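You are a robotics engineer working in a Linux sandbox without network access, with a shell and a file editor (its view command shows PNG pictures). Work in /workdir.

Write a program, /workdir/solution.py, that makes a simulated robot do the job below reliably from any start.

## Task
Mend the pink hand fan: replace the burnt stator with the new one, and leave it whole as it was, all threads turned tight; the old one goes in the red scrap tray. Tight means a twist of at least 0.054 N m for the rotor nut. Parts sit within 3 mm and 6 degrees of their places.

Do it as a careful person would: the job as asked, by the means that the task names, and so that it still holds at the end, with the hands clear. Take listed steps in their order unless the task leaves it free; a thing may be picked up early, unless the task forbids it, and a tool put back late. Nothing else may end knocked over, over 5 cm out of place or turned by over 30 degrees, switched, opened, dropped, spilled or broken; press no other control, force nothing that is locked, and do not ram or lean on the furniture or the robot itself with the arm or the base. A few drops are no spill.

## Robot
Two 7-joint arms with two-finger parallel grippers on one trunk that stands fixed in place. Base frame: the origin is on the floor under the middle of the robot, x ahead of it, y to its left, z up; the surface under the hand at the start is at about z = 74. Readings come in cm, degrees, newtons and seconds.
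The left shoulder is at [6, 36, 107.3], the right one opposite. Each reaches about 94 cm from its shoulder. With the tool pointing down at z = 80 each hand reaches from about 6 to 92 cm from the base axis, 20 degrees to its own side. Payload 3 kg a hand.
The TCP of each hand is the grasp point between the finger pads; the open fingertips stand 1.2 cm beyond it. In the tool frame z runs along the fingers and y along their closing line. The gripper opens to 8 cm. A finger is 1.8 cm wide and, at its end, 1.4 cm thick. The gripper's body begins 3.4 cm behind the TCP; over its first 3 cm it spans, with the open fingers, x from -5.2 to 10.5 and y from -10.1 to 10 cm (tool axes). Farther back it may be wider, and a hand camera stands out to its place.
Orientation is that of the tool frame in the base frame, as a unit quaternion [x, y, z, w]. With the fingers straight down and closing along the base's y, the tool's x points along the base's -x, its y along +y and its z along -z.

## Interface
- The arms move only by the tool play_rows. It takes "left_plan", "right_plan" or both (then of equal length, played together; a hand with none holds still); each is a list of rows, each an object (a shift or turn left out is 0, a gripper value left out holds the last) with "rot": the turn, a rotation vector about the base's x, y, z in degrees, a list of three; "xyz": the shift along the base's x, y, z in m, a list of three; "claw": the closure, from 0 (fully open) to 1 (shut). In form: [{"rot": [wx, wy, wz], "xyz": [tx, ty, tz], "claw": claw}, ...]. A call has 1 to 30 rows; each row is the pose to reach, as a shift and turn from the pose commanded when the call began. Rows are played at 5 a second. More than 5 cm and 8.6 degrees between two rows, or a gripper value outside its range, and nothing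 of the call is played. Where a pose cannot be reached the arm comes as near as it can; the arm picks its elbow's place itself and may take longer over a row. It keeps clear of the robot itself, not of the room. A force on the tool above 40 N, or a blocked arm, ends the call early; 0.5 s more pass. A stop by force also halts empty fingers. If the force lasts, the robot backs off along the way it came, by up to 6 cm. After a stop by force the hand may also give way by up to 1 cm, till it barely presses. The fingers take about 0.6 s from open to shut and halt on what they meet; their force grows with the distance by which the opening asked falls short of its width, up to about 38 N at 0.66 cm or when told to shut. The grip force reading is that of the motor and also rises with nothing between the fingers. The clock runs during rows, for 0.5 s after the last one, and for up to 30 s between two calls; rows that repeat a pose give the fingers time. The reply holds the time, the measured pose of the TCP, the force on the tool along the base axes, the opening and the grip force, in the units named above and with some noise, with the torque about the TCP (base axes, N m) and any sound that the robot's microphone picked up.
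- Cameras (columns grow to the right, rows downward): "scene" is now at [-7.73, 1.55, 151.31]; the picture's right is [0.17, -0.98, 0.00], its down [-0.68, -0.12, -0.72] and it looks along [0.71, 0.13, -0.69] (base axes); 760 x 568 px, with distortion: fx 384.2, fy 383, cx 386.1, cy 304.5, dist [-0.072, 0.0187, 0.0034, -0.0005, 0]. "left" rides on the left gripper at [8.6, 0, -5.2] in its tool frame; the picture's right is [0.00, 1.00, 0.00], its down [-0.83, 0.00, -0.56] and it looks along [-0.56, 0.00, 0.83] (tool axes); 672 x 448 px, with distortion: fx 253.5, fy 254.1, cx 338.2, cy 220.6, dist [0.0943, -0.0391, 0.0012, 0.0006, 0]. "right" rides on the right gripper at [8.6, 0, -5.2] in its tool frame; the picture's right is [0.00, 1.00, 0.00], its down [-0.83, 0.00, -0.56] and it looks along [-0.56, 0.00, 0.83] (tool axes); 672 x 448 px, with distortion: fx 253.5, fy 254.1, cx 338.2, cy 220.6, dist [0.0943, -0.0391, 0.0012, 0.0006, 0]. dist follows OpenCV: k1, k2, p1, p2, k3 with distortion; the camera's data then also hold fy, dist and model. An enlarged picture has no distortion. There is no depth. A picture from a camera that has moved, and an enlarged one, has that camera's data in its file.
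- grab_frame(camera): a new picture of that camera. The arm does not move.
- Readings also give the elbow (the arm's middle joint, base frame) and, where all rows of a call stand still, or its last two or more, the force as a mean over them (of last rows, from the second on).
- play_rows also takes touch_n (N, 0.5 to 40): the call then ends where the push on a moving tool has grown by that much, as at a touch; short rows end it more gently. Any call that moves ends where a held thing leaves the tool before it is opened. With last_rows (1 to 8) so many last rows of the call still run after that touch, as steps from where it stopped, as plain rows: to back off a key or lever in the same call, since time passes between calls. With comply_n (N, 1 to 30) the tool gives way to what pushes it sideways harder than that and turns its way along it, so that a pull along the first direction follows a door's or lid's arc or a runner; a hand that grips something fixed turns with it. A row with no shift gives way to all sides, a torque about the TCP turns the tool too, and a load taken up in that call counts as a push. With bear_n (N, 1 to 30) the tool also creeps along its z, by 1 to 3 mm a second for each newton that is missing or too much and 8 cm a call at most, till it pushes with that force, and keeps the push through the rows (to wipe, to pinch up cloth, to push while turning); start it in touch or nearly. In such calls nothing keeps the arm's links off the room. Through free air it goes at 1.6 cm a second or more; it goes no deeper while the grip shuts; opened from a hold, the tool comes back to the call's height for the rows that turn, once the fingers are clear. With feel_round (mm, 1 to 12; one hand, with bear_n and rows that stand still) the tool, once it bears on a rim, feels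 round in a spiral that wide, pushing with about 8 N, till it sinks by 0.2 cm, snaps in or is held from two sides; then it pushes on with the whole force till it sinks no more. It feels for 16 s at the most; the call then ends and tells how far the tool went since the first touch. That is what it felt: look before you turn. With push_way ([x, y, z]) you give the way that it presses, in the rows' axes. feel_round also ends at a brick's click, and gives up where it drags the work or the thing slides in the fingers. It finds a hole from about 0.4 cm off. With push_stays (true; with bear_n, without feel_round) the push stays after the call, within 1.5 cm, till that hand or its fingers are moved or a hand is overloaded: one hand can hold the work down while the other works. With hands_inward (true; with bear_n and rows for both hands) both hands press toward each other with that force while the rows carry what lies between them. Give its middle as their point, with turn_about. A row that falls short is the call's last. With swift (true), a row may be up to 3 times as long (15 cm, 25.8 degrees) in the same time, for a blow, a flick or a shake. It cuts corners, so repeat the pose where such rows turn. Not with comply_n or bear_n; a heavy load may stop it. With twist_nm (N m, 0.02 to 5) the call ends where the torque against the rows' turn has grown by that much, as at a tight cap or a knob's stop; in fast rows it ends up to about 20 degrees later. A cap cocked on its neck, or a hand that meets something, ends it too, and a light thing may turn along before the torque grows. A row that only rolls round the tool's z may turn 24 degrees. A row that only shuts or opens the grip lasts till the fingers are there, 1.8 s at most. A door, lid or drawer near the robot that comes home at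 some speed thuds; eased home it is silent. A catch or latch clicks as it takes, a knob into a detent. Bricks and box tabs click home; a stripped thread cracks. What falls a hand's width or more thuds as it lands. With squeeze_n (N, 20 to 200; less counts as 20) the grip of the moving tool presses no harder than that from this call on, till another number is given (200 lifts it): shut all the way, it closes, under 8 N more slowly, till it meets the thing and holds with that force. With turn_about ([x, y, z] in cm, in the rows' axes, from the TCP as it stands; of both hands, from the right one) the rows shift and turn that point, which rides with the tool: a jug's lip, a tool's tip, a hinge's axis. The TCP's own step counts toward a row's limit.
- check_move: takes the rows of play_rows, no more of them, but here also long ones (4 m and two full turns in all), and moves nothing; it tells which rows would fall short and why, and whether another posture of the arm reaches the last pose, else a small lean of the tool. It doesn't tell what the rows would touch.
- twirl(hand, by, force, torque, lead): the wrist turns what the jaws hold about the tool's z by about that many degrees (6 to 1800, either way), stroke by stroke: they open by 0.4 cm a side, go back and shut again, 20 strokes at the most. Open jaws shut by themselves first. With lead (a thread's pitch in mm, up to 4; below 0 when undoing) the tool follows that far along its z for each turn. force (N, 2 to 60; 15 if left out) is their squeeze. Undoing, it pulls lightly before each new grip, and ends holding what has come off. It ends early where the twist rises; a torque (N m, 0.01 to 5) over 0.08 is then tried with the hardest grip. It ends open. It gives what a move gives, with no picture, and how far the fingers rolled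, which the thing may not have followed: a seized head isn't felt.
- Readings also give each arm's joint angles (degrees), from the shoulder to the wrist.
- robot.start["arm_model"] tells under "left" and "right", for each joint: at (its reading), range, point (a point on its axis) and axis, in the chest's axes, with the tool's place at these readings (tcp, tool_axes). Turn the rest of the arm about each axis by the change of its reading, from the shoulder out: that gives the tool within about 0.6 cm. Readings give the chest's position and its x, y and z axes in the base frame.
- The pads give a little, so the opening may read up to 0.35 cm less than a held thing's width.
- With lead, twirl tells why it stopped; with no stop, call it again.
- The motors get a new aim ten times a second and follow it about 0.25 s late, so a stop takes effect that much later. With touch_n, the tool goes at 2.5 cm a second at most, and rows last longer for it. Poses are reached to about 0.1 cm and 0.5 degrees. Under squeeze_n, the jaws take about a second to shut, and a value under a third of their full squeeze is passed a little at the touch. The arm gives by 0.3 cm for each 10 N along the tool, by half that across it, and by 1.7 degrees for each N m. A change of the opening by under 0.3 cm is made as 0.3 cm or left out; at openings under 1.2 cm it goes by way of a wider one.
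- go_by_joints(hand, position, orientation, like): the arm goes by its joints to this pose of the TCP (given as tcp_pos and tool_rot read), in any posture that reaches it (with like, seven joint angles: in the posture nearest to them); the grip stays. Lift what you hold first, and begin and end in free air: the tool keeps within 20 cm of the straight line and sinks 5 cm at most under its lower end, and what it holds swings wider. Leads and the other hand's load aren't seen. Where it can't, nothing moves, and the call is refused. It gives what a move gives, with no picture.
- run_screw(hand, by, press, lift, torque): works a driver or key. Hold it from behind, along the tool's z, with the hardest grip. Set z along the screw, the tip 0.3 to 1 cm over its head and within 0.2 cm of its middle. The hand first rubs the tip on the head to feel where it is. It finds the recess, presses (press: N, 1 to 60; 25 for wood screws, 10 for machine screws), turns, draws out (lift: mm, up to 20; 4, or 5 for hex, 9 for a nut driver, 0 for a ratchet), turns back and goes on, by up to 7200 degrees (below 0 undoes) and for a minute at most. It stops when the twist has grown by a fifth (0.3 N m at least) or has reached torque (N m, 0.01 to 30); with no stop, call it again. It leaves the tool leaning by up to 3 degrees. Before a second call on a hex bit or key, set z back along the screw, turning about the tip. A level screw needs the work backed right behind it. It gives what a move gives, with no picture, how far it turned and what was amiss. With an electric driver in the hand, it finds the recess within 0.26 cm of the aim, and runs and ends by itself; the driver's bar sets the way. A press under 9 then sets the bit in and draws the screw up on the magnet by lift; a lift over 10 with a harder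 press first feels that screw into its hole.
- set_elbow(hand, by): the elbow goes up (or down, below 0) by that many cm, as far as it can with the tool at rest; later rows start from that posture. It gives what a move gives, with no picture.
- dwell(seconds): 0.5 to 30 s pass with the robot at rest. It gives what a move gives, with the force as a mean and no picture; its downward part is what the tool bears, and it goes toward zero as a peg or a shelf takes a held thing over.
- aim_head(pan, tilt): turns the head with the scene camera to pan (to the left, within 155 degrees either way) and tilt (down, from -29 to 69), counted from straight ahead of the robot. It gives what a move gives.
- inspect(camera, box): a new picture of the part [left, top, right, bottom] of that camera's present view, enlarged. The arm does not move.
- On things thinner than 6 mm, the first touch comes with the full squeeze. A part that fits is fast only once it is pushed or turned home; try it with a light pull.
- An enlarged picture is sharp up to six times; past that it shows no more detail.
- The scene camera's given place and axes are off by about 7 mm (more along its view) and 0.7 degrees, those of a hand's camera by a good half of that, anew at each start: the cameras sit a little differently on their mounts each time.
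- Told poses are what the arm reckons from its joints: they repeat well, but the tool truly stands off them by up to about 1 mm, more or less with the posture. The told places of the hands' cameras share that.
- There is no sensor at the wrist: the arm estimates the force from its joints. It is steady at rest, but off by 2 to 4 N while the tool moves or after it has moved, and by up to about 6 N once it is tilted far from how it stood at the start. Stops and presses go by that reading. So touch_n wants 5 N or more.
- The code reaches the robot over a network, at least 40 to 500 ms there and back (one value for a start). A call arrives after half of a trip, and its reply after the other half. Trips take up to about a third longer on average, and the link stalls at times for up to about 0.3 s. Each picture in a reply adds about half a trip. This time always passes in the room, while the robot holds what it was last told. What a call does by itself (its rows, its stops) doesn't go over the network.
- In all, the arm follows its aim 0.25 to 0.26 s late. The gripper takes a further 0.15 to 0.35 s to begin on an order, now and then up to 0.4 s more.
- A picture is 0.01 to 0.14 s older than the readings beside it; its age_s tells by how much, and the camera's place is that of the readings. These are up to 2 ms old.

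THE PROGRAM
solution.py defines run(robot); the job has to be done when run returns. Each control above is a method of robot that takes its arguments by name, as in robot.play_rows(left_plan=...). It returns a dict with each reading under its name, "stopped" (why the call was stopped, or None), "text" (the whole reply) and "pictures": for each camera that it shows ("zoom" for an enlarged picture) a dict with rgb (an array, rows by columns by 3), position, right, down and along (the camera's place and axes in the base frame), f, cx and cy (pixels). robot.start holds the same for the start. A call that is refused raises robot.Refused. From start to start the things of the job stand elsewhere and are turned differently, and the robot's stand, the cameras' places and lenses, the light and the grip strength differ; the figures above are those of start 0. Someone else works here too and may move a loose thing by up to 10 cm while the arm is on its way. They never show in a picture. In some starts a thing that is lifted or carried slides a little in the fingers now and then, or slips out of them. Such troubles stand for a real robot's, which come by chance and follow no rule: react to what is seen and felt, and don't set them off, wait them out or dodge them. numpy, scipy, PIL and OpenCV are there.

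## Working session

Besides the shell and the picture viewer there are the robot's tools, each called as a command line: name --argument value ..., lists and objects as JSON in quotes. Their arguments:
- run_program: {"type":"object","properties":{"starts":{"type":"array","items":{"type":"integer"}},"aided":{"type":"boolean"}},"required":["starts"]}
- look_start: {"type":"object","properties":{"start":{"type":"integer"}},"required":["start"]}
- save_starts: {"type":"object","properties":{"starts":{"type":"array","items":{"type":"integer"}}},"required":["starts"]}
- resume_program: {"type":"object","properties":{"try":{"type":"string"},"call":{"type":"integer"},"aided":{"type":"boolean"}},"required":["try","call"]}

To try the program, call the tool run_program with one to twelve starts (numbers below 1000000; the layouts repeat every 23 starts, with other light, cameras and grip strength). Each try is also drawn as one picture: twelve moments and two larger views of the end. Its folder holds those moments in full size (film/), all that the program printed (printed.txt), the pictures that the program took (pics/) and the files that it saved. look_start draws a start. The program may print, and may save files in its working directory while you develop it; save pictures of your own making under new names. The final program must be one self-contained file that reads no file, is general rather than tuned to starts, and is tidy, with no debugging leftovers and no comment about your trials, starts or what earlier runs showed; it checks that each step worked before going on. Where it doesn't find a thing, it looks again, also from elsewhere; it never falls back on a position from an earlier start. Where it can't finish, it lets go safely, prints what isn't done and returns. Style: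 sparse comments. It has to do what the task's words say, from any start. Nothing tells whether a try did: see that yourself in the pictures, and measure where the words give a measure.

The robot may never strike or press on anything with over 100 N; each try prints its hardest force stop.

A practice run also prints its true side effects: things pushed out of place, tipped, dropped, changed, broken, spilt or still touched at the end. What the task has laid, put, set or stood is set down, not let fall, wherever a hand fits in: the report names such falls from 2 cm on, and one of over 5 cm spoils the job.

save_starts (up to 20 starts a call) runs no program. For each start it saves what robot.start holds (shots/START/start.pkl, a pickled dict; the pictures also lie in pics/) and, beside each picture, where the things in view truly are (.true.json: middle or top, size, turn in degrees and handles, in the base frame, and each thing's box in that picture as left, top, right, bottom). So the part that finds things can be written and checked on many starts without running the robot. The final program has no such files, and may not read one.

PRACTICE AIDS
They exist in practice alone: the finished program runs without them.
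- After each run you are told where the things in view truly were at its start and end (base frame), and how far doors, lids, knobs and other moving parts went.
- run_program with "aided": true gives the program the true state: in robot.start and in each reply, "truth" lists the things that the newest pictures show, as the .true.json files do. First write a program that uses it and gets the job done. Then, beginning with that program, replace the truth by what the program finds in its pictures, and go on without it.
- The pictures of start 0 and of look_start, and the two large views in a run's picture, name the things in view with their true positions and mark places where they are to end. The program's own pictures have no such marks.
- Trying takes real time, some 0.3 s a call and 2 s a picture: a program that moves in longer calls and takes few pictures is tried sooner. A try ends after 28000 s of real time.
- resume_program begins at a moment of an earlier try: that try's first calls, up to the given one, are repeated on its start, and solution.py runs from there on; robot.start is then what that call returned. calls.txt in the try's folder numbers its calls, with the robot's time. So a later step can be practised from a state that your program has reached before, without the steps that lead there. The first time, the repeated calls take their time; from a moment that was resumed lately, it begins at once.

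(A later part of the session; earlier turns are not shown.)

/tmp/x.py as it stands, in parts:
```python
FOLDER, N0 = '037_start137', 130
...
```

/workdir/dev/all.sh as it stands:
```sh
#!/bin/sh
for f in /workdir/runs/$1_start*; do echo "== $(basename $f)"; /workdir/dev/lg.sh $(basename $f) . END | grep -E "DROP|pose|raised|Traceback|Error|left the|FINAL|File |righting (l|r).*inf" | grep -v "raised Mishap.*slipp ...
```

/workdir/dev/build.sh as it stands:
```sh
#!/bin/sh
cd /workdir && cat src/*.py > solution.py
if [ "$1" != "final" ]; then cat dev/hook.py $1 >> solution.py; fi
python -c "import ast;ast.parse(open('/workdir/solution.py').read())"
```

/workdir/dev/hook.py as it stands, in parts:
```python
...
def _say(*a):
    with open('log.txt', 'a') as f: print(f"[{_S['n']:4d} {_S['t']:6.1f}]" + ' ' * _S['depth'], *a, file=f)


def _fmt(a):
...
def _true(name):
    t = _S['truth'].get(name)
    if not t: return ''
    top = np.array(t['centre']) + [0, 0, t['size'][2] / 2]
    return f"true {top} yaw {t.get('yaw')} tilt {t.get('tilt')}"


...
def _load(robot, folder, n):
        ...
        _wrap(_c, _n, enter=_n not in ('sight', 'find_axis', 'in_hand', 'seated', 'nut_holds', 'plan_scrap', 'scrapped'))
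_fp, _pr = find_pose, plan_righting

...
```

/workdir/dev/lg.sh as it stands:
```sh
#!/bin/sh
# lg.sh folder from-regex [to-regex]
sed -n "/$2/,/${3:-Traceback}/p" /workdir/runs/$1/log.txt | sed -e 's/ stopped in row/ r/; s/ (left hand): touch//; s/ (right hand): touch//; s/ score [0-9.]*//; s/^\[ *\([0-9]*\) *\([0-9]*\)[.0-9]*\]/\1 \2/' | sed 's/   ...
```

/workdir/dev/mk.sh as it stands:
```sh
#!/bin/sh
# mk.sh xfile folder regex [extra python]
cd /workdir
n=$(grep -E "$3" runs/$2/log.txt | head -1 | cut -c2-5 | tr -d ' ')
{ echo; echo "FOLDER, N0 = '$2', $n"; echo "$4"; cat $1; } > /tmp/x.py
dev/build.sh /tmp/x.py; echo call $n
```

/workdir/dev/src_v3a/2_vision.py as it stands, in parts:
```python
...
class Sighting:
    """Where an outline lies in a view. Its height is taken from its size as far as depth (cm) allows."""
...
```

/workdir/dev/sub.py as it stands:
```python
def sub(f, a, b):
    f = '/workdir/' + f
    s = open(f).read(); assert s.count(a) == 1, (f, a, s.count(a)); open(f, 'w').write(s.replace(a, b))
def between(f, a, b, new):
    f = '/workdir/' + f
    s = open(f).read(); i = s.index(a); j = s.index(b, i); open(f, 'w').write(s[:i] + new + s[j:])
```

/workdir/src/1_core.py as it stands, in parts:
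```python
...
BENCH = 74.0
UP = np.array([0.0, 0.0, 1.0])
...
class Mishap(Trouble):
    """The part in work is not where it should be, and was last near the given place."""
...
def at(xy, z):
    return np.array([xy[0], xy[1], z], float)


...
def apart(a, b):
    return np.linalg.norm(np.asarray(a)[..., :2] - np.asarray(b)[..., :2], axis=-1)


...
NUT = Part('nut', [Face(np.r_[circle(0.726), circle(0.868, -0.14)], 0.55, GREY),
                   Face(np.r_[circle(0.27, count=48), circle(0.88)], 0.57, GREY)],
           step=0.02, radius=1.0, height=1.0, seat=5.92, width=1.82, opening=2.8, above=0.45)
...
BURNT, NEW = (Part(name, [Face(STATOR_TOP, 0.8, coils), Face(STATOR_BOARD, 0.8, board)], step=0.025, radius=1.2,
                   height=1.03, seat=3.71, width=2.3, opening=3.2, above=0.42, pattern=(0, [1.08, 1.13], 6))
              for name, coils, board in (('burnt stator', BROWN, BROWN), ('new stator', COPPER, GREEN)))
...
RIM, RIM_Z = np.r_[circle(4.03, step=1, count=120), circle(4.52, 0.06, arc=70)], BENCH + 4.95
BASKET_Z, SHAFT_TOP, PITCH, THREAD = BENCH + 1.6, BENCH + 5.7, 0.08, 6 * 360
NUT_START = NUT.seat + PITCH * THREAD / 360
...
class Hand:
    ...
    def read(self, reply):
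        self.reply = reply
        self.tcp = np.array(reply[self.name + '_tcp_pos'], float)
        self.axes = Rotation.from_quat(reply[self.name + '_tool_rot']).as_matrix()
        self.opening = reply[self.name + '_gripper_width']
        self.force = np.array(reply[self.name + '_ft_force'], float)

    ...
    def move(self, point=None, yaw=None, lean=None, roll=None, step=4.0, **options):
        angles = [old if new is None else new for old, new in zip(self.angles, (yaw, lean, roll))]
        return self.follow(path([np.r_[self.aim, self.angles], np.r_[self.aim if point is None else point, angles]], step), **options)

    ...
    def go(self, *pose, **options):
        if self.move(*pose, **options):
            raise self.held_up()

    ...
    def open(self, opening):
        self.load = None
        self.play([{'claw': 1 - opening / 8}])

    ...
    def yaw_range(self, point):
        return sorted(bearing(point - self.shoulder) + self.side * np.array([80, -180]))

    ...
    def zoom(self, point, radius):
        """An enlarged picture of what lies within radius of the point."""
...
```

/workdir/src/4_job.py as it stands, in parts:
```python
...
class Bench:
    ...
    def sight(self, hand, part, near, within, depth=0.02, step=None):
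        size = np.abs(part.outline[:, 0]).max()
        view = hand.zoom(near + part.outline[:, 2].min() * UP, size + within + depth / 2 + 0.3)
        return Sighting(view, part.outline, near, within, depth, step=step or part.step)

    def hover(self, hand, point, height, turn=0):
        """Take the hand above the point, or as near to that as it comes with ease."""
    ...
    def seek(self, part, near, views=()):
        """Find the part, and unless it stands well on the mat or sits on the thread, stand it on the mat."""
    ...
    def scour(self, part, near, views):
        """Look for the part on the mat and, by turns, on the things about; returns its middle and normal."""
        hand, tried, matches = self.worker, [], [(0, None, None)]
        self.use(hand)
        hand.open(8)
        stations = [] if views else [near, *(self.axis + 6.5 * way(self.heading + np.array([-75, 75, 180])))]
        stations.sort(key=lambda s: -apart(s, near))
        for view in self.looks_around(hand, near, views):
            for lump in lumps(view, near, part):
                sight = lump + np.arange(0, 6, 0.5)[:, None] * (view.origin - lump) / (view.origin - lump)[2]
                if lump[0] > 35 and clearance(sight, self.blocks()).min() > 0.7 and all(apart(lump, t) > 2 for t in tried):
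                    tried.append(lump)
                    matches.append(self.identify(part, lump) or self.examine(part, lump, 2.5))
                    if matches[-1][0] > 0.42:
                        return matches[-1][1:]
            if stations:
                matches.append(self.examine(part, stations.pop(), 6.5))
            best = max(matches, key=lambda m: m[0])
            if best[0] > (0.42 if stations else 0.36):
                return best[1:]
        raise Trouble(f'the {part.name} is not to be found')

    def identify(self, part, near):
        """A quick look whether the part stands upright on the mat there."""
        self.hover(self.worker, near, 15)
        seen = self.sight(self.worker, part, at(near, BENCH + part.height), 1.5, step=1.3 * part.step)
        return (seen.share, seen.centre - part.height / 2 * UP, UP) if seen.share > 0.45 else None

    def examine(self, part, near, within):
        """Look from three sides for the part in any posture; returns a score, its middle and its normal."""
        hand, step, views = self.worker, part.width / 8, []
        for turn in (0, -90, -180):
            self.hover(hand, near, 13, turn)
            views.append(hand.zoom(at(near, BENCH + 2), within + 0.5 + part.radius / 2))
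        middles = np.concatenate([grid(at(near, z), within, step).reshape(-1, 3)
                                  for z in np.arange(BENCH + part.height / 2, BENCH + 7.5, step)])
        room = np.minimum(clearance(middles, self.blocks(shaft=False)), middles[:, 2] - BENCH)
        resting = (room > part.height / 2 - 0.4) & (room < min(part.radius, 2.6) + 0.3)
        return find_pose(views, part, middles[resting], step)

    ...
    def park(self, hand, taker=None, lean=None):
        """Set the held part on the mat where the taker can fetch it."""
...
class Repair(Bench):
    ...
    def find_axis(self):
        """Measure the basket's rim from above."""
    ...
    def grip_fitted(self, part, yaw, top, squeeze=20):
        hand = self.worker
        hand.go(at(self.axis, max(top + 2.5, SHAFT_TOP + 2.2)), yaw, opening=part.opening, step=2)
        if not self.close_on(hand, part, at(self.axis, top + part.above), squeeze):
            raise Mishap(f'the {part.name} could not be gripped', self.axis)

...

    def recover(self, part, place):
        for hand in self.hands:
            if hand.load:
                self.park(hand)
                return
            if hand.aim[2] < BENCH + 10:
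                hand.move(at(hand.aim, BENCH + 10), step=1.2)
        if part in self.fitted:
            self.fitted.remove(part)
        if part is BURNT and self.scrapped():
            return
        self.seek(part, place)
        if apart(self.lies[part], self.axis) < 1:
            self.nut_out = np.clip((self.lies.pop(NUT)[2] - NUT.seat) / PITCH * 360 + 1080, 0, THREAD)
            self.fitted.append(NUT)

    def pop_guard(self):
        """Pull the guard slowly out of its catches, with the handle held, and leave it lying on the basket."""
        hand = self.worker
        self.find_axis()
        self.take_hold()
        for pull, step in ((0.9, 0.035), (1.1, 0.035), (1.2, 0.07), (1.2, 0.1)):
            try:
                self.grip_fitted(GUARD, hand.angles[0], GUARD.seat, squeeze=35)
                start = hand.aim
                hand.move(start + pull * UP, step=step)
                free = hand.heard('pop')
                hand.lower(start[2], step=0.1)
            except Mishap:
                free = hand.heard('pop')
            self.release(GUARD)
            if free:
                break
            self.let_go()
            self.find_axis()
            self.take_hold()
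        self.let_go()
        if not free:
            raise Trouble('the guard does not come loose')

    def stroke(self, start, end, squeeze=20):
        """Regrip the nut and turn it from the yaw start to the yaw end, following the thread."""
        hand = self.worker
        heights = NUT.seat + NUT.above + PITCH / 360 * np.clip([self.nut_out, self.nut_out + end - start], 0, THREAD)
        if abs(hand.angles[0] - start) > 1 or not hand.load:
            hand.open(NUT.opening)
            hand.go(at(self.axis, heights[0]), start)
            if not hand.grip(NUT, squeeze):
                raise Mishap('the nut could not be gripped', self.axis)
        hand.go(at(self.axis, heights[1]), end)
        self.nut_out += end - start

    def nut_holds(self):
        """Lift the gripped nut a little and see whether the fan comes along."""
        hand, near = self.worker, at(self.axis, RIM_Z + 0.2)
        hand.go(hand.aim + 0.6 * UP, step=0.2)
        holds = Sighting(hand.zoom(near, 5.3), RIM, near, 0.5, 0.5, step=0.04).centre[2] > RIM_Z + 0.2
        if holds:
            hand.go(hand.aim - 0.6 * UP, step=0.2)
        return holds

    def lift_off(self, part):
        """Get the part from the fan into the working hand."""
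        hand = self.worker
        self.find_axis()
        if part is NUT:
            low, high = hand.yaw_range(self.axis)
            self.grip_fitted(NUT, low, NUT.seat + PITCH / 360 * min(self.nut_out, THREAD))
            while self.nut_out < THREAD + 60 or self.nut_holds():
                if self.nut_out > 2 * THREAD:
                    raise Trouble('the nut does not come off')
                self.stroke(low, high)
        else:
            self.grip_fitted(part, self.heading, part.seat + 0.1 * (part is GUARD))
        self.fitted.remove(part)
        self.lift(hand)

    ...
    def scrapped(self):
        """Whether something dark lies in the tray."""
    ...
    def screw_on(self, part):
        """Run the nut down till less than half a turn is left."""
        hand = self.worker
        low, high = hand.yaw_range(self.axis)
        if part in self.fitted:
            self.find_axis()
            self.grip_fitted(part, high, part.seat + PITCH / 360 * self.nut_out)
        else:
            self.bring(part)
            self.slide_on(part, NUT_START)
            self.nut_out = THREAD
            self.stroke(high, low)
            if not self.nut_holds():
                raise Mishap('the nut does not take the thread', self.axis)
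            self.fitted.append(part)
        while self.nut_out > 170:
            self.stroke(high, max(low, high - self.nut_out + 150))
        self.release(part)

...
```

View /workdir/view/a.png

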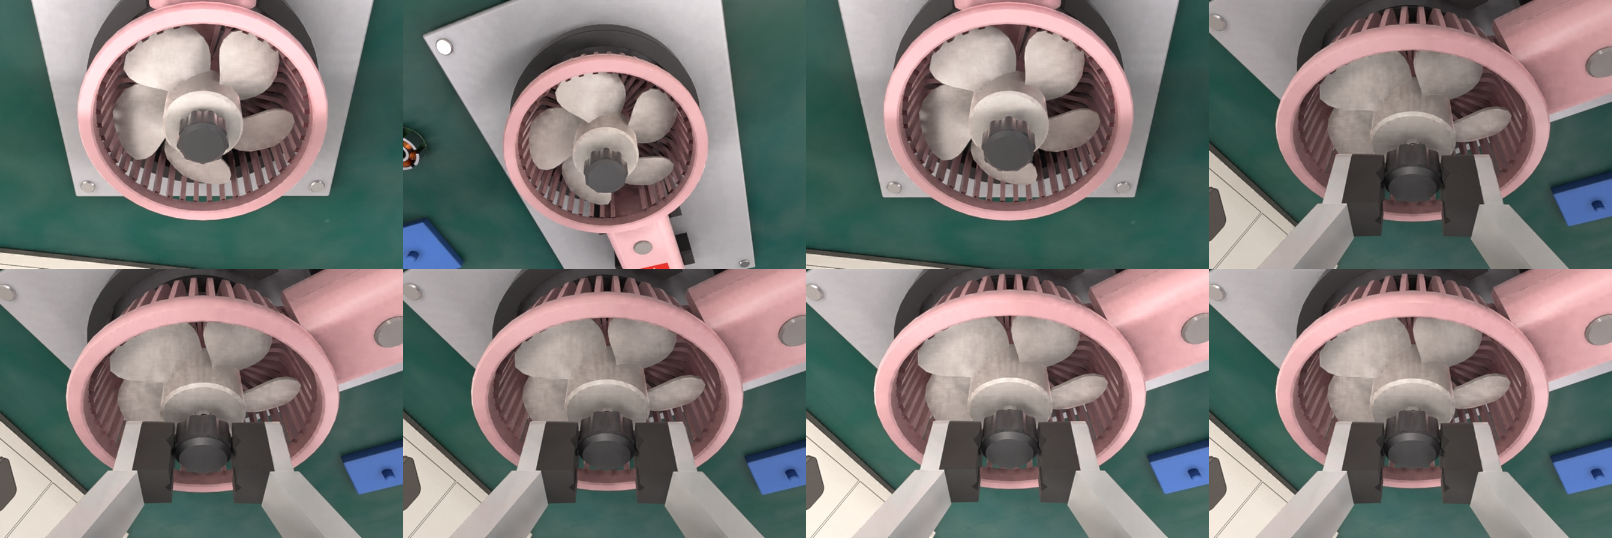

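```bash
cd /workdir && python - <<'EOF'
exec(open('/workdir/dev/sub.py').read())
sub('src/4_job.py', '''        """Regrip the nut and turn it from the yaw start to the yaw end, following the thread."""
        hand = self.worker
        heights = NUT.seat + NUT.above + PITCH / 360 * np.clip([self.nut_out, self.nut_out + end - start], 0, THREAD)
''', '''        """Regrip the nut and turn it from the yaw start to the yaw end, following the thread and drawing it off its end."""
        hand, outs = self.worker, np.array([self.nut_out, self.nut_out + end - start])
        heights = NUT.seat + NUT.above + PITCH / 360 * np.clip(outs, 0, THREAD) + [0, 0.15 * (outs[1] > THREAD)]
''')
sub('src/4_job.py', '''        self.nut_out += end - start
''', '''        self.nut_out = outs[1]
''')
EOF
dev/build.sh dev/xlift.py
```

```text
(no output)
```

run_program --starts '[144,145,146,147]' --aided true

```text
start 144: the program ran to its end; ended at 520 s after 229 calls; force stops 0; side effects: rework fan was pushed out of place; picture: runs/048_start144/film.png
truly, at the start (base frame, cm): new stator middle [70.2, -1.9, 74.6], turned 76.0 degrees; white rotor middle [74.2, 11.0, 77.8], turned -90.0 degrees; front guard middle [74.0, 11.0, 79.6], turned -90.0 degrees; rework scrap top [72.0, -14.0, 74.4], turned -90.0 degrees; red scrap tray middle [72.0, -14.0, 75.5], turned -90.0 degrees; spare part peg middle [68.0, 28.0, 74.6], turned -90.0 degrees; pink hand fan middle [69.9, 11.0, 77.2], turned -90.0 degrees
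truly, at the end (base frame, cm): new stator middle [70.2, -1.9, 74.6], turned 76.0 degrees; white rotor middle [73.9, 11.2, 77.8], turned -3.0 degrees; rotor nut middle [73.9, 11.1, 80.0], turned 174.0 degrees; front guard middle [56.0, 27.0, 75.0], turned -75.0 degrees; rework scrap top [72.0, -14.0, 74.4], turned -90.0 degrees; spare part peg middle [68.0, 28.0, 74.6], turned -90.0 degrees
Trying again: the guard slipped out of the fingers.
Trying again: the nut slipped out of the fingers.
Stopped: the nut does not come off. Not done: take off the nut; take off the rotor; scrap the burnt stator; fit the new stator; fit the rotor; screw on the nut; tighten the nut; snap on the guard.

start 145: the program ran to its end; ended at 393 s after 181 calls; force stops 0; side effects: rework fan was pushed out of place; picture: runs/048_start145/film.png
truly, at the start (base frame, cm): new stator middle [80.9, 23.0, 74.6], turned -135.0 degrees; white rotor middle [79.2, 11.0, 77.8], turned -90.0 degrees; front guard middle [79.0, 11.0, 79.6], turned -90.0 degrees; rework scrap top [77.0, -14.0, 74.4], turned -90.0 degrees; red scrap tray middle [77.0, -14.0, 75.5], turned -90.0 degrees; spare part peg middle [73.0, 28.0, 74.6], turned -90.0 degrees; pink hand fan middle [74.8, 11.0, 77.2], turned -90.0 degrees
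truly, at the end (base frame, cm): new stator middle [80.9, 23.0, 74.6], turned -135.0 degrees; white rotor middle [69.4, 1.2, 77.5], turned -126.0 degrees; rotor nut middle [68.7, 0.9, 79.5], turned 19.0 degrees; front guard middle [61.0, 27.0, 75.0], turned -75.0 degrees; rework scrap top [77.0, -14.0, 74.4], turned -90.0 degrees; spare part peg middle [73.0, 28.0, 74.6], turned -90.0 degrees
Trying again: the guard slipped out of the fingers.
Trying again: the nut slipped out of the fingers.
Stopped: the fan is not where it was. Not done: take off the rotor; scrap the burnt stator; fit the new stator; fit the rotor; screw on the nut; tighten the nut; snap on the guard.

start 146: the program ran to its end; ended at 497 s after 230 calls; force stops 0; side effects: none; picture: runs/048_start146/film.png
truly, at the start (base frame, cm): new stator middle [53.2, 16.2, 74.6], turned -8.0 degrees; white rotor middle [64.2, 6.0, 77.8], turned -90.0 degrees; front guard middle [64.0, 6.0, 79.6], turned -90.0 degrees; rework scrap top [62.0, -19.0, 74.4], turned -90.0 degrees; spare part peg middle [58.0, 23.0, 74.6], turned -90.0 degrees; red scrap tray middle [62.0, -19.0, 75.5], turned -90.0 degrees; pink hand fan middle [59.8, 6.0, 77.2], turned -90.0 degrees
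truly, at the end (base frame, cm): new stator middle [53.2, 16.2, 74.6], turned -8.0 degrees; white rotor middle [64.1, 6.1, 77.8], turned -88.0 degrees; rotor nut middle [63.9, 6.2, 79.9], turned 87.0 degrees; front guard middle [70.0, 21.9, 75.0], turned -75.0 degrees; rework scrap top [62.0, -19.0, 74.4], turned -90.0 degrees; spare part peg middle [58.0, 23.0, 74.6], turned -90.0 degrees; red scrap tray middle [62.0, -19.0, 75.5], turned -90.0 degrees
Trying again: the guard slipped out of the fingers.
Trying again: the nut slipped out of the fingers.
Stopped: the nut does not come off. Not done: take off the nut; take off the rotor; scrap the burnt stator; fit the new stator; fit the rotor; screw on the nut; tighten the nut; snap on the guard.

start 147: the program ran to its end; ended at 468 s after 206 calls; force stops 0; side effects: none; picture: runs/048_start147/film.png
truly, at the start (base frame, cm): new stator middle [78.4, 33.8, 74.6], turned -160.0 degrees; white rotor middle [74.2, 16.0, 77.8], turned -90.0 degrees; front guard middle [74.0, 16.0, 79.6], turned -90.0 degrees; rework scrap top [72.0, -9.0, 74.4], turned -90.0 degrees; red scrap tray middle [72.0, -9.0, 75.5], turned -90.0 degrees; spare part peg middle [68.0, 33.0, 74.6], turned -90.0 degrees; pink hand fan middle [69.9, 16.0, 77.2], turned -90.0 degrees
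truly, at the end (base frame, cm): new stator middle [78.4, 33.8, 74.6], turned -160.0 degrees; white rotor middle [74.1, 16.1, 77.8], turned -89.0 degrees; rotor nut middle [73.9, 16.1, 79.9], turned 93.0 degrees; front guard middle [56.0, 32.1, 75.0], turned -75.0 degrees; rework scrap top [72.0, -9.0, 74.4], turned -90.0 degrees; spare part peg middle [68.0, 33.0, 74.6], turned -90.0 degrees; pink hand fan middle [69.8, 16.1, 77.2], turned -89.0 degrees
Trying again: the guard slipped out of the fingers.
Trying again: the nut slipped out of the fingers.
Stopped: the nut does not come off. Not done: take off the nut; take off the rotor; scrap the burnt stator; fit the new stator; fit the rotor; screw on the nut; tighten the nut; snap on the guard.
```

```bash
cd /workdir && dev/all.sh 048 130
```

```text
== 048_start144
56 122 DROP guard hand [74.2 10.95 84.49] true [74. 11. 80.7] yaw -90.0 tilt 0
65 138 pose 0.41 [74.12 10.99 79.81] tilt 1 to 4
73 161 pose 0.31 [74.11 11.19 79.92] tilt 0 to 82
81 185 pose 0.23 [67.85 9.28 78.72] tilt 73 to -90
89 208 pose 0.37 [74.06 10.97 79.81] tilt 1 to -151
149 353 DROP nut hand [73.95 10.97 83.49] true [74. 11. 80.4] yaw 88.0 tilt 0
159 371 pose 0.46 [74.04 11.08 79.86] tilt 1 to 2
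226 512 raised Trouble the nut does not come off
229 519 FINAL front gua [-17.9 16.1 75. ] -72 t0 | rotor nut [-0. 0.2 80. ] 177 t3 | white rot [-0. 0.3 77.8] 0 t3 | new stato [ -
== 048_start145
56 115 DROP guard hand [78.96 11.03 83.26] true [79. 11. 80.7] yaw -90.0 tilt 0
66 131 pose 0.43 [78.98 11.05 79.81] tilt 1 to 49
126 272 DROP nut hand [78.92 11.07 84.91] true [79. 11. 80.4] yaw 90.0 tilt 0
135 288 pose 0.44 [78.92 11.05 79.85] tilt 1 to 3
180 385 raised Trouble the fan is not where it was
181 392 FINAL front gua [-8.4 25.5 75. ] 58 t0 | rotor nut [-0.7 -0.6 79.5] 152 t19 | white rot [-0. -0.3 77.5] 7 t19 | new stato 
== 048_start146
56 114 DROP guard hand [63.99 5.96 82.86] true [64. 6. 80.7] yaw -90.0 tilt 0
66 131 pose 0.39 [64.01 6.07 79.81] tilt 1 to 30
74 153 pose 0.35 [63.98 6.03 79.81] tilt 1 to 18
82 175 pose 0.38 [63.93 6.09 79.81] tilt 1 to 131
90 198 pose 0.32 [64.06 6.19 79.88] tilt 1 to 106
151 340 DROP nut hand [63.91 6.04 86.3 ] true [63.9 6. 80.4] yaw 85.0 tilt 0
160 356 pose 0.43 [63.88 6.04 79.83] tilt 1 to -24
227 490 raised Trouble the nut does not come off
230 496 FINAL front gua [ 6.1 15.7 75. ] 14 t0 | rotor nut [-0. 0. 79.9] 176 t0 | white rot [ 0.2 -0.1 77.8] 1 t0 | new stato [-10
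== 048_start147
56 125 DROP guard hand [74.06 16.07 85.14] true [74. 16. 80.7] yaw -90.0 tilt 0
65 142 pose 0.43 [74. 16.11 79.81] tilt 1 to 154
126 292 DROP nut hand [73.94 16.04 83.25] true [73.9 16. 80.4] yaw 90.0 tilt 0
136 311 pose 0.44 [73.92 16.04 79.87] tilt 1 to -80
203 460 raised Trouble the nut does not come off
206 467 FINAL front gua [-17.9 15.9 75. ] 14 t0 | rotor nut [-0. -0.1 79.9] 182 t0 | white rot [ 0.2 -0.1 77.8] 0 t0 | new stato [
```

```bash
cd /workdir && cat > dev/x6.py <<'EOF'

def experiment(robot):
    job = _load(robot, FOLDER, N0)
    hand = job.worker
    def tell(what):
        robot.grab_frame(camera=hand.name)
        _say(what, _true('rotor nut'), '| fan', _true('pink hand fan'), hand.force, hand.reply[hand.name + '_moment'], hand.opening)
    def holds():
        near = at(job.axis, RIM_Z + 0.2)
        hand.go(hand.aim + 0.6 * UP, step=0.2)
        _say('rim', _fmt(Sighting(hand.zoom(near, 5.3), RIM, near, 0.5, 0.5, step=0.04))); tell('lifted')
        hand.go(hand.aim - 0.6 * UP, step=0.2); tell('back')
    job.find_axis()
    job.grip_fitted(NUT, 0, NUT_START); tell('gripped')
    holds()
    hand.go(yaw=30); tell('ccw 30')
    hand.go(yaw=0); tell('cw 30')
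    hand.go(hand.aim - 0.02 * UP, yaw=-90); tell('cw 90')
    hand.go(hand.aim + 0.02 * UP, yaw=0); tell('ccw 90')
    hand.go(hand.aim + 0.02 * UP, yaw=40); tell('ccw 40')
    holds()
EOF
grep -n "lift_off nut" runs/048_start147/log.txt; n=$(grep "lift_off nut" runs/048_start147/log.txt | tail -1 | cut -c2-5 | tr -d ' '); dev/mk.sh dev/x6.py 048_start147 "^\[ *$n .*lift_off nut"
```

```text
48:[  81  189.8]  lift_off nut
61:[ 136  311.7]  lift_off nut
call 136
```

resume_program --try "048_start147" --call 136 --aided true

```text
start 147: the program ran to its end; ended at 350 s after 28 calls; force stops 0; side effects: rework nut is still touched; picture: runs/049_start147/film.png
truly, at the start (base frame, cm): new stator middle [78.4, 33.8, 74.6], turned -160.0 degrees; white rotor middle [74.2, 16.0, 77.8], turned -90.0 degrees; front guard middle [74.0, 16.0, 79.6], turned -90.0 degrees; rework scrap top [72.0, -9.0, 74.4], turned -90.0 degrees; red scrap tray middle [72.0, -9.0, 75.5], turned -90.0 degrees; spare part peg middle [68.0, 33.0, 74.6], turned -90.0 degrees; pink hand fan middle [69.9, 16.0, 77.2], turned -90.0 degrees
truly, at the end (base frame, cm): new stator middle [78.4, 33.8, 74.6], turned -160.0 degrees; white rotor middle [74.0, 16.0, 77.8], turned -90.0 degrees; rotor nut middle [73.9, 16.0, 79.9], turned 104.0 degrees; front guard middle [56.0, 32.1, 75.0], turned -75.0 degrees; rework scrap top [72.0, -9.0, 74.4], turned -90.0 degrees; pink hand fan middle [69.7, 16.0, 77.2], turned -90.0 degrees; spare part peg middle [68.0, 33.0, 74.6], turned -90.0 degrees; leaflet middle [98.6, 19.8, 87.3], turned -86.0 degrees; red scrap tray middle [72.0, -9.0, 75.5], turned -90.0 degrees
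```

```bash
cd /workdir && dev/lg.sh $(ls runs | tail -1) . END
```

```text
140 322 = find_axis [73.87 16. 78.97] true [69.8 16. 79.6] yaw -90.0 tilt 0
144 328 gripped true [73.9 16. 80.4] yaw 90.0 tilt 1 | fan true [69.8 16. 79.6] yaw -89.0 tilt 1 [ 1.3 0.9 -0.8] [-0.13, 0.21, -0.17] 1.82
146 329 rim <[73.71 16.08 79.71] share 0.27>
147 329 lifted true [73.9 16. 81. ] yaw 90.0 tilt 3 | fan true [69.9 16. 80. ] yaw -89.0 tilt 3 [ 1.4 0.5 -1.8] [-0.08, 0.12, 0.02] 1.82
149 332 back true [73.9 16. 80.5] yaw 90.0 tilt 1 | fan true [69.8 16. 79.6] yaw -89.0 tilt 1 [ 0.7 0.8 -0.6] [-0.25, 0.22, 0.1] 1.82
151 334 ccw 30 true [73.9 16.1 80.4] yaw 94.0 tilt 1 | fan true [69.7 16. 79.6] yaw -89.0 tilt 1 [1.4 2. 0. ] [-0.13, 0.14, -0.06] 1.82
153 336 cw 30 true [73.9 16. 80.4] yaw 64.0 tilt 1 | fan true [69.7 16. 79.6] yaw -90.0 tilt 1 [ 0.7 -0.3 -1.2] [-0.18, -0.02, 0.06] 1.79
155 339 cw 90 true [73.8 16. 80.4] yaw -26.0 tilt 0 | fan true [69.7 16. 79.6] yaw -90.0 tilt 0 [ 1.6 -0.7 -0.4] [-0.13, 0.2, -0.01] 1.79
157 342 ccw 90 true [73.9 16. 80.4] yaw 64.0 tilt 1 | fan true [69.7 16. 79.6] yaw -89.0 tilt 1 [ 0.9 0.1 -0.4] [-0.08, 0.06, -0.02] 1.79
159 345 ccw 40 true [73.9 16. 80.5] yaw 104.0 tilt 0 | fan true [69.7 15.9 79.6] yaw -90.0 tilt 0 [ 1.8 -0.3 -0.1] [0.02, 0.19, -0.1] 1.79
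161 346 rim <[73.87 16. 78.97] share 0.64>
162 346 lifted true [73.9 16. 81.1] yaw 104.0 tilt 0 | fan true [69.7 15.9 79.6] yaw -90.0 tilt 0 [ 1.4 0. -1.2] [0.03, 0.13, -0.05] 1.79
164 349 back true [73.9 16. 80.4] yaw 104.0 tilt 0 | fan true [69.7 16. 79.6] yaw -90.0 tilt 0 [ 1.1 1. -0.8] [-0.11, 0.04, 0.08] 1.79
164 349 FINAL front gua [-17.9 16.1 75. ] 15 t0 | rotor nut [ 0. 0. 79.9] 194 t0 | white rot [ 0.1 0. 77.8] 0 t0 | new stato [ 4.5 17.8 74.6] -70 t0
164 349 END
```

```bash
cd /workdir && python - <<'EOF'
exec(open('/workdir/dev/sub.py').read())
sub('src/4_job.py', '''        """Regrip the nut and turn it from the yaw start to the yaw end, following the thread and drawing it off its end."""
        hand, outs = self.worker, np.array([self.nut_out, self.nut_out + end - start])
        heights = NUT.seat + NUT.above + PITCH / 360 * np.clip(outs, 0, THREAD) + [0, 0.15 * (outs[1] > THREAD)]
''', '''        """Regrip the nut and turn it from the yaw start to the yaw end, following the thread."""
        hand = self.worker
        heights = NUT.seat + NUT.above + PITCH / 360 * np.clip([self.nut_out, self.nut_out + end - start], 0, THREAD)
''')
sub('src/4_job.py', "        self.nut_out = outs[1]\n", "        self.nut_out += end - start\n")
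sub('src/4_job.py', '''        holds = Sighting(hand.zoom(near, 5.3), RIM, near, 0.5, 0.5, step=0.04).centre[2] > RIM_Z + 0.2
''', '''        rim = Sighting(hand.zoom(near, 5.3), RIM, near, 0.5, 0.5, step=0.04)
        holds = rim.centre[2] > RIM_Z + 0.2 or rim.share < 0.2
''')
sub('src/4_job.py', '''            low, high = hand.yaw_range(self.axis)
            self.grip_fitted(NUT, low, NUT.seat + PITCH / 360 * min(self.nut_out, THREAD))
            while''', '''            low, high = hand.yaw_range(self.axis)
            # A nut that has fallen back on the thread comes off only once it has been turned in a little.
            inward = 120 * (self.nut_out == THREAD)
            self.grip_fitted(NUT, low + inward, NUT.seat + PITCH / 360 * self.nut_out)
            if inward:
                self.stroke(low + inward, low)
            while''')
between('src/4_job.py', '    def recover(', '    def pop_guard', '''    def recover(self, part, place):
        if part in self.fitted:
            self.fitted.remove(part)
        for hand in self.hands:
            if hand.load:
                self.park(hand)
                return
            if hand.aim[2] < BENCH + 10:
                hand.move(at(hand.aim, BENCH + 10), step=1.2)
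        if part is BURNT and self.scrapped():
            return
        self.seek(part, place)
        if apart(self.lies[part], self.axis) < 1:
            del self.lies[part]
            self.fitted.append(part)
            self.nut_out = min(self.nut_out, THREAD)

''')
between('src/4_job.py', '''            self.nut_out = THREAD
            self.stroke(high, low)''', '        while self.nut_out > 170', '''            self.nut_out = THREAD
            self.fitted.append(part)
        if self.nut_out == THREAD:
            self.stroke(high, low)
            if not self.nut_holds():
                raise Mishap('the nut does not take the thread', self.axis)
''')
between('src/4_job.py', '    def identify(', '    def examine(', '''    def identify(self, part, top, within, depth=0.02):
        """A quick look whether the part stands upright about there; returns the same as examine, or None."""
        self.hover(self.worker, top, 15)
        seen = self.sight(self.worker, part, top, within, depth, step=1.3 * part.step)
        return (seen.share, seen.centre - part.height / 2 * UP, UP) if seen.share > 0.45 else None

''')
sub('src/4_job.py', "self.identify(part, lump) or", "self.identify(part, at(lump, BENCH + part.height), 1.5) or")
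sub('src/4_job.py', '''        stations = [] if views else''', '''        found = not views and apart(near, self.axis) < 6 and self.identify(part, at(self.axis, part.seat + 0.2), 0.6, 0.6)
        if found:
            return found[1:]
        stations = [] if views else''')
s = open('/workdir/dev/hook.py').read()
s = s.replace("_fp, _pr = find_pose", '''_si = Sighting.__init__


def _sinit(self, view, outline, *a, **k):
    _si(self, view, outline, *a, **k)
    if outline is RIM: _say('rim', _fmt(self))
Sighting.__init__ = _sinit
_fp, _pr = find_pose''')
open('/workdir/dev/hook.py', 'w').write(s)
EOF
dev/build.sh dev/xlift.py
```

```text
(no output)
```

run_program --starts '[144,145,146,147]' --aided true

```text
start 144: the program ran to its end; ended at 457 s after 176 calls; force stops 0; side effects: rework fan was pushed out of place; picture: runs/050_start144/film.png
truly, at the start (base frame, cm): new stator middle [70.2, -1.9, 74.6], turned 76.0 degrees; white rotor middle [74.2, 11.0, 77.8], turned -90.0 degrees; front guard middle [74.0, 11.0, 79.6], turned -90.0 degrees; rework scrap top [72.0, -14.0, 74.4], turned -90.0 degrees; red scrap tray middle [72.0, -14.0, 75.5], turned -90.0 degrees; spare part peg middle [68.0, 28.0, 74.6], turned -90.0 degrees; pink hand fan middle [69.9, 11.0, 77.2], turned -90.0 degrees
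truly, at the end (base frame, cm): new stator middle [70.2, -1.9, 74.6], turned 76.0 degrees; white rotor middle [76.1, 29.0, 77.0], turned -26.0 degrees; rotor nut middle [76.0, 28.8, 79.1], turned 101.0 degrees; front guard middle [56.0, 27.0, 75.0], turned -75.0 degrees; rework scrap top [72.0, -14.0, 74.4], turned -90.0 degrees; spare part peg middle [68.0, 28.0, 74.6], turned -90.0 degrees; pink hand fan middle [74.3, 25.1, 76.3], turned -25.0 degrees
Trying again: the guard slipped out of the fingers.
Trying again: the nut slipped out of the fingers.
Trying again: the nut slipped out of the fingers.
Stopped: the nut lies where the fingers cannot get at it. Not done: take off the nut; take off the rotor; scrap the burnt stator; fit the new stator; fit the rotor; screw on the nut; tighten the nut; snap on the guard.

start 145: the program ran to its end; ended at 1076 s after 527 calls; force stops 0; side effects: none; picture: runs/050_start145/film.png
truly, at the start (base frame, cm): new stator middle [80.9, 23.0, 74.6], turned -135.0 degrees; white rotor middle [79.2, 11.0, 77.8], turned -90.0 degrees; front guard middle [79.0, 11.0, 79.6], turned -90.0 degrees; rework scrap top [77.0, -14.0, 74.4], turned -90.0 degrees; red scrap tray middle [77.0, -14.0, 75.5], turned -90.0 degrees; spare part peg middle [73.0, 28.0, 74.6], turned -90.0 degrees; pink hand fan middle [74.8, 11.0, 77.2], turned -90.0 degrees
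truly, at the end (base frame, cm): white rotor middle [78.8, 11.2, 77.8], turned -26.0 degrees; rotor nut middle [78.7, 11.0, 79.4], turned -73.0 degrees; front guard middle [78.7, 11.0, 79.6], turned -109.0 degrees; burnt stator middle [75.6, -13.1, 74.9], turned -89.0 degrees; rework scrap top [77.0, -14.0, 74.4], turned -90.0 degrees; spare part peg middle [73.0, 28.0, 74.6], turned -90.0 degrees
Trying again: the guard slipped out of the fingers.
Trying again: the nut slipped out of the fingers.
Trying again: the rotor slipped out of the fingers.
Trying again: the rotor slipped out of the fingers.
Trying again: the burnt stator slipped out of the fingers.
Trying again: the new stator slipped out of the fingers.
Trying again: the new stator slipped out of the fingers.
Trying again: the rotor slipped out of the fingers.
Trying again: the nut slipped out of the fingers.
Trying again: the guard slipped out of the fingers.
The fan is mended.

start 146: the program ran to its end; ended at 948 s after 419 calls; force stops 0; side effects: rework fan was pushed out of place; picture: runs/050_start146/film.png
truly, at the start (base frame, cm): new stator middle [53.2, 16.2, 74.6], turned -8.0 degrees; white rotor middle [64.2, 6.0, 77.8], turned -90.0 degrees; front guard middle [64.0, 6.0, 79.6], turned -90.0 degrees; rework scrap top [62.0, -19.0, 74.4], turned -90.0 degrees; spare part peg middle [58.0, 23.0, 74.6], turned -90.0 degrees; red scrap tray middle [62.0, -19.0, 75.5], turned -90.0 degrees; pink hand fan middle [59.8, 6.0, 77.2], turned -90.0 degrees
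truly, at the end (base frame, cm): white rotor middle [50.5, 19.8, 77.2], turned -26.0 degrees; rotor nut middle [50.0, 19.7, 79.3], turned -62.0 degrees; front guard middle [70.1, 21.9, 75.0], turned -75.0 degrees; burnt stator middle [61.9, -19.0, 74.9], turned -58.0 degrees; rework scrap top [62.0, -19.0, 74.4], turned -90.0 degrees; spare part peg middle [58.0, 23.0, 74.6], turned -90.0 degrees; pink hand fan middle [48.8, 15.9, 76.3], turned -25.0 degrees; red scrap tray middle [62.0, -19.0, 75.5], turned -90.0 degrees
Trying again: the guard slipped out of the fingers.
Trying again: the nut slipped out of the fingers.
Trying again: the rotor slipped out of the fingers.
Trying again: the burnt stator slipped out of the fingers.
Trying again: the new stator slipped out of the fingers.
Trying again: the new stator slipped out of the fingers.
Trying again: the rotor slipped out of the fingers.
Trying again: the nut slipped out of the fingers.
Stopped: the nut lies where the fingers cannot get at it. Not done: screw on the nut; tighten the nut; snap on the guard.

start 147: the program ran to its end; ended at 1152 s after 529 calls; force stops 0; side effects: none; picture: runs/050_start147/film.png
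truly, at the start (base frame, cm): new stator middle [78.4, 33.8, 74.6], turned -160.0 degrees; white rotor middle [74.2, 16.0, 77.8], turned -90.0 degrees; front guard middle [74.0, 16.0, 79.6], turned -90.0 degrees; rework scrap top [72.0, -9.0, 74.4], turned -90.0 degrees; red scrap tray middle [72.0, -9.0, 75.5], turned -90.0 degrees; spare part peg middle [68.0, 33.0, 74.6], turned -90.0 degrees; pink hand fan middle [69.9, 16.0, 77.2], turned -90.0 degrees
truly, at the end (base frame, cm): white rotor middle [74.0, 16.1, 77.8], turned -87.0 degrees; front guard middle [73.9, 16.1, 79.6], turned -109.0 degrees; burnt stator middle [71.4, -8.8, 74.9], turned -77.0 degrees; rework scrap top [72.0, -9.0, 74.4], turned -90.0 degrees; spare part peg middle [68.0, 33.0, 74.6], turned -90.0 degrees; pink hand fan middle [69.7, 16.1, 77.2], turned -90.0 degrees
Trying again: the guard slipped out of the fingers.
Trying again: the nut slipped out of the fingers.
Trying again: the rotor slipped out of the fingers.
Trying again: the burnt stator slipped out of the fingers.
Trying again: the new stator slipped out of the fingers.
Trying again: the new stator slipped out of the fingers.
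Trying again: the rotor slipped out of the fingers.
Trying again: the nut slipped out of the fingers.
Trying again: the guard slipped out of the fingers.
The fan is mended.
```

```bash
cd /workdir && dev/all.sh 050 130
```

```text
== 050_start144
56 120 DROP guard hand [74.08 10.97 84.51] true [74. 11. 80.7] yaw -90.0 tilt 0
119 270 DROP nut hand [74. 10.97 83.37] true [74.1 11.1 80.4] yaw 88.0 tilt 0
128 294 ! r 4 (left hand): the held thing left the tool [74.02, 10.98, 82.19] [-0.7, -0.5, -0.8]
150 347 pose 0.32 [75.88 25.09 74.35] tilt 95 to 78
158 375 pose 0.36 [74.83 14.67 75.49] tilt 103 to 78
166 405 pose 0.35 [72.54 7.71 76.12] tilt 69 to -109
174 437 pose 0.34 [73.96 7.17 77.13] tilt 80 to -96
174 437 righting left (-inf, None, 0, 0, 0)
174 437 righting right (-inf, None, 0, 0, 0)
174 437 raised Trouble the nut lies where the fingers cannot get at it
176 457 FINAL front gua [-20.1 -1.9 75. ] -50 t0 | rotor nut [-0.1 -0.1 79.1] 126 t1 | white rot [ 0. 0.1 77. ] -1 t1 | new stato 
== 050_start145
56 113 DROP guard hand [79.03 11.05 83.32] true [79. 11. 80.7] yaw -90.0 tilt 0
120 260 DROP nut hand [78.97 11.05 84.72] true [79.1 11.1 80.4] yaw 89.0 tilt 0
148 310 DROP rotor hand [78.99 11.26 82.38] true [79.2 11.2 78.8] yaw -86.0 tilt 0
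158 338 ! r 17 (left hand): the held thing left the tool [67.62, 35.88, 82.32] [-0.7, -0.4, -0.4]
174 366 DROP burnt stator hand [78.93 11.24 81.91] true [79. 11.1 77.75] yaw -89.0 tilt 0
226 471 DROP new stator hand [79.05 11.28 82.76] true [79. 11.1 77.75] yaw -148.0 tilt 0
238 497 DROP new stator hand [78.97 11.16 80.25] true [79. 11.1 77.75] yaw -148.0 tilt 0
294 612 DROP rotor hand [79.03 11.23 83.91] true [79. 11. 78.8] yaw 132.0 tilt 0
355 752 DROP nut hand [78.69 11.04 83.21] true [78.7 11. 80.4] yaw -71.0 tilt 0
470 968 DROP guard hand [78.75 11.1 83.85] true [78.7 11. 80.7] yaw -94.0 tilt 0
527 1075 FINAL front gua [-0. 0. 79.6] -19 t0 | rotor nut [-0. 0. 79.4] 17 t0 | white rot [ 0. 0.2 77.8] 64 t0 | burnt sta [ -3.2 
== 050_start146
56 114 DROP guard hand [64.09 6.03 82.83] true [64. 6. 80.7] yaw -90.0 tilt 0
121 262 DROP nut hand [63.95 6.03 86.2 ] true [64. 6.1 80.4] yaw 91.0 tilt 0
149 311 DROP rotor hand [63.86 6.2 82.86] true [64.1 6.1 78.8] yaw -89.0 tilt 0
178 378 DROP burnt stator hand [63.84 6.21 80.31] true [63.9 6.2 77.75] yaw -89.0 tilt 0
230 488 DROP new stator hand [63.81 6.13 82.84] true [63.9 6.2 77.75] yaw 91.0 tilt 0
242 517 DROP new stator hand [63.87 6.25 82.54] true [63.9 6.2 77.75] yaw 91.0 tilt 0
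298 634 DROP rotor hand [63.87 6.24 84.5 ] true [64.1 6.1 78.8] yaw -87.0 tilt 0
354 747 DROP nut hand [63.7 6.19 83.41] true [63.9 6.1 80.4] yaw -78.0 tilt 0
376 796 pose 0.30 [48.6 22.8 75.3] tilt 69 to -70
386 823 pose 0.23 [44.46 8.83 75.31] tilt 73 to -134
394 846 pose 0.27 [53.96 12.67 75.02] tilt 84 to -87
400 866 pose 0.39 [61.73 2.3 75.72] tilt 93 to 62
409 898 pose 0.33 [65.32 9.5 75.4 ] tilt 102 to 70
417 926 pose 0.34 [63.46 2.27 77.21] tilt 76 to -102
417 926 righting left (-inf, None, 0, 0, 0)
417 926 righting right (-inf, None, 0, 0, 0)
417 926 raised Trouble the nut lies where the fingers cannot get at it
419 947 FINAL front gua [19.5 2.2 75. ] -50 t0 | rotor nut [-0.6 0. 79.3] -37 t10 | white rot [-0.1 0.1 77.2] -1 t11 | burnt sta [
== 050_start147
56 125 DROP guard hand [74.02 16.07 85.08] true [74. 16. 80.7] yaw -90.0 tilt 0
120 282 DROP nut hand [73.97 16.11 83.18] true [74. 16.2 80.4] yaw 91.0 tilt 0
149 336 DROP rotor hand [74.02 16.27 84.16] true [74.2 16.2 78.8] yaw -90.0 tilt 0
177 406 DROP burnt stator hand [73.98 16.23 81.61] true [74. 16.2 77.75] yaw -89.0 tilt 0
230 527 DROP new stator hand [73.93 16.19 82.86] true [74. 16.2 77.75] yaw -148.0 tilt 0
242 556 DROP new stator hand [73.95 16.19 81.51] true [74. 16.2 77.75] yaw -149.0 tilt 0
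298 676 DROP rotor hand [73.92 16.15 83.87] true [74.1 16.2 78.8] yaw -88.0 tilt 0
355 799 DROP nut hand [74.12 16.22 82.61] true [74. 16.2 80.4] yaw -121.0 tilt 0
464 1023 DROP guard hand [73.88 16.16 83.83] true [73.9 16.2 80.7] yaw -90.0 tilt 0
529 1152 FINAL front gua [ 0. 0. 79.6] -19 t0 | rotor nut [ 0. 0.1 79.4] -33 t0 | white rot [ 0.1 0. 77.8] 3 t0 | burnt sta [ -2.5
```

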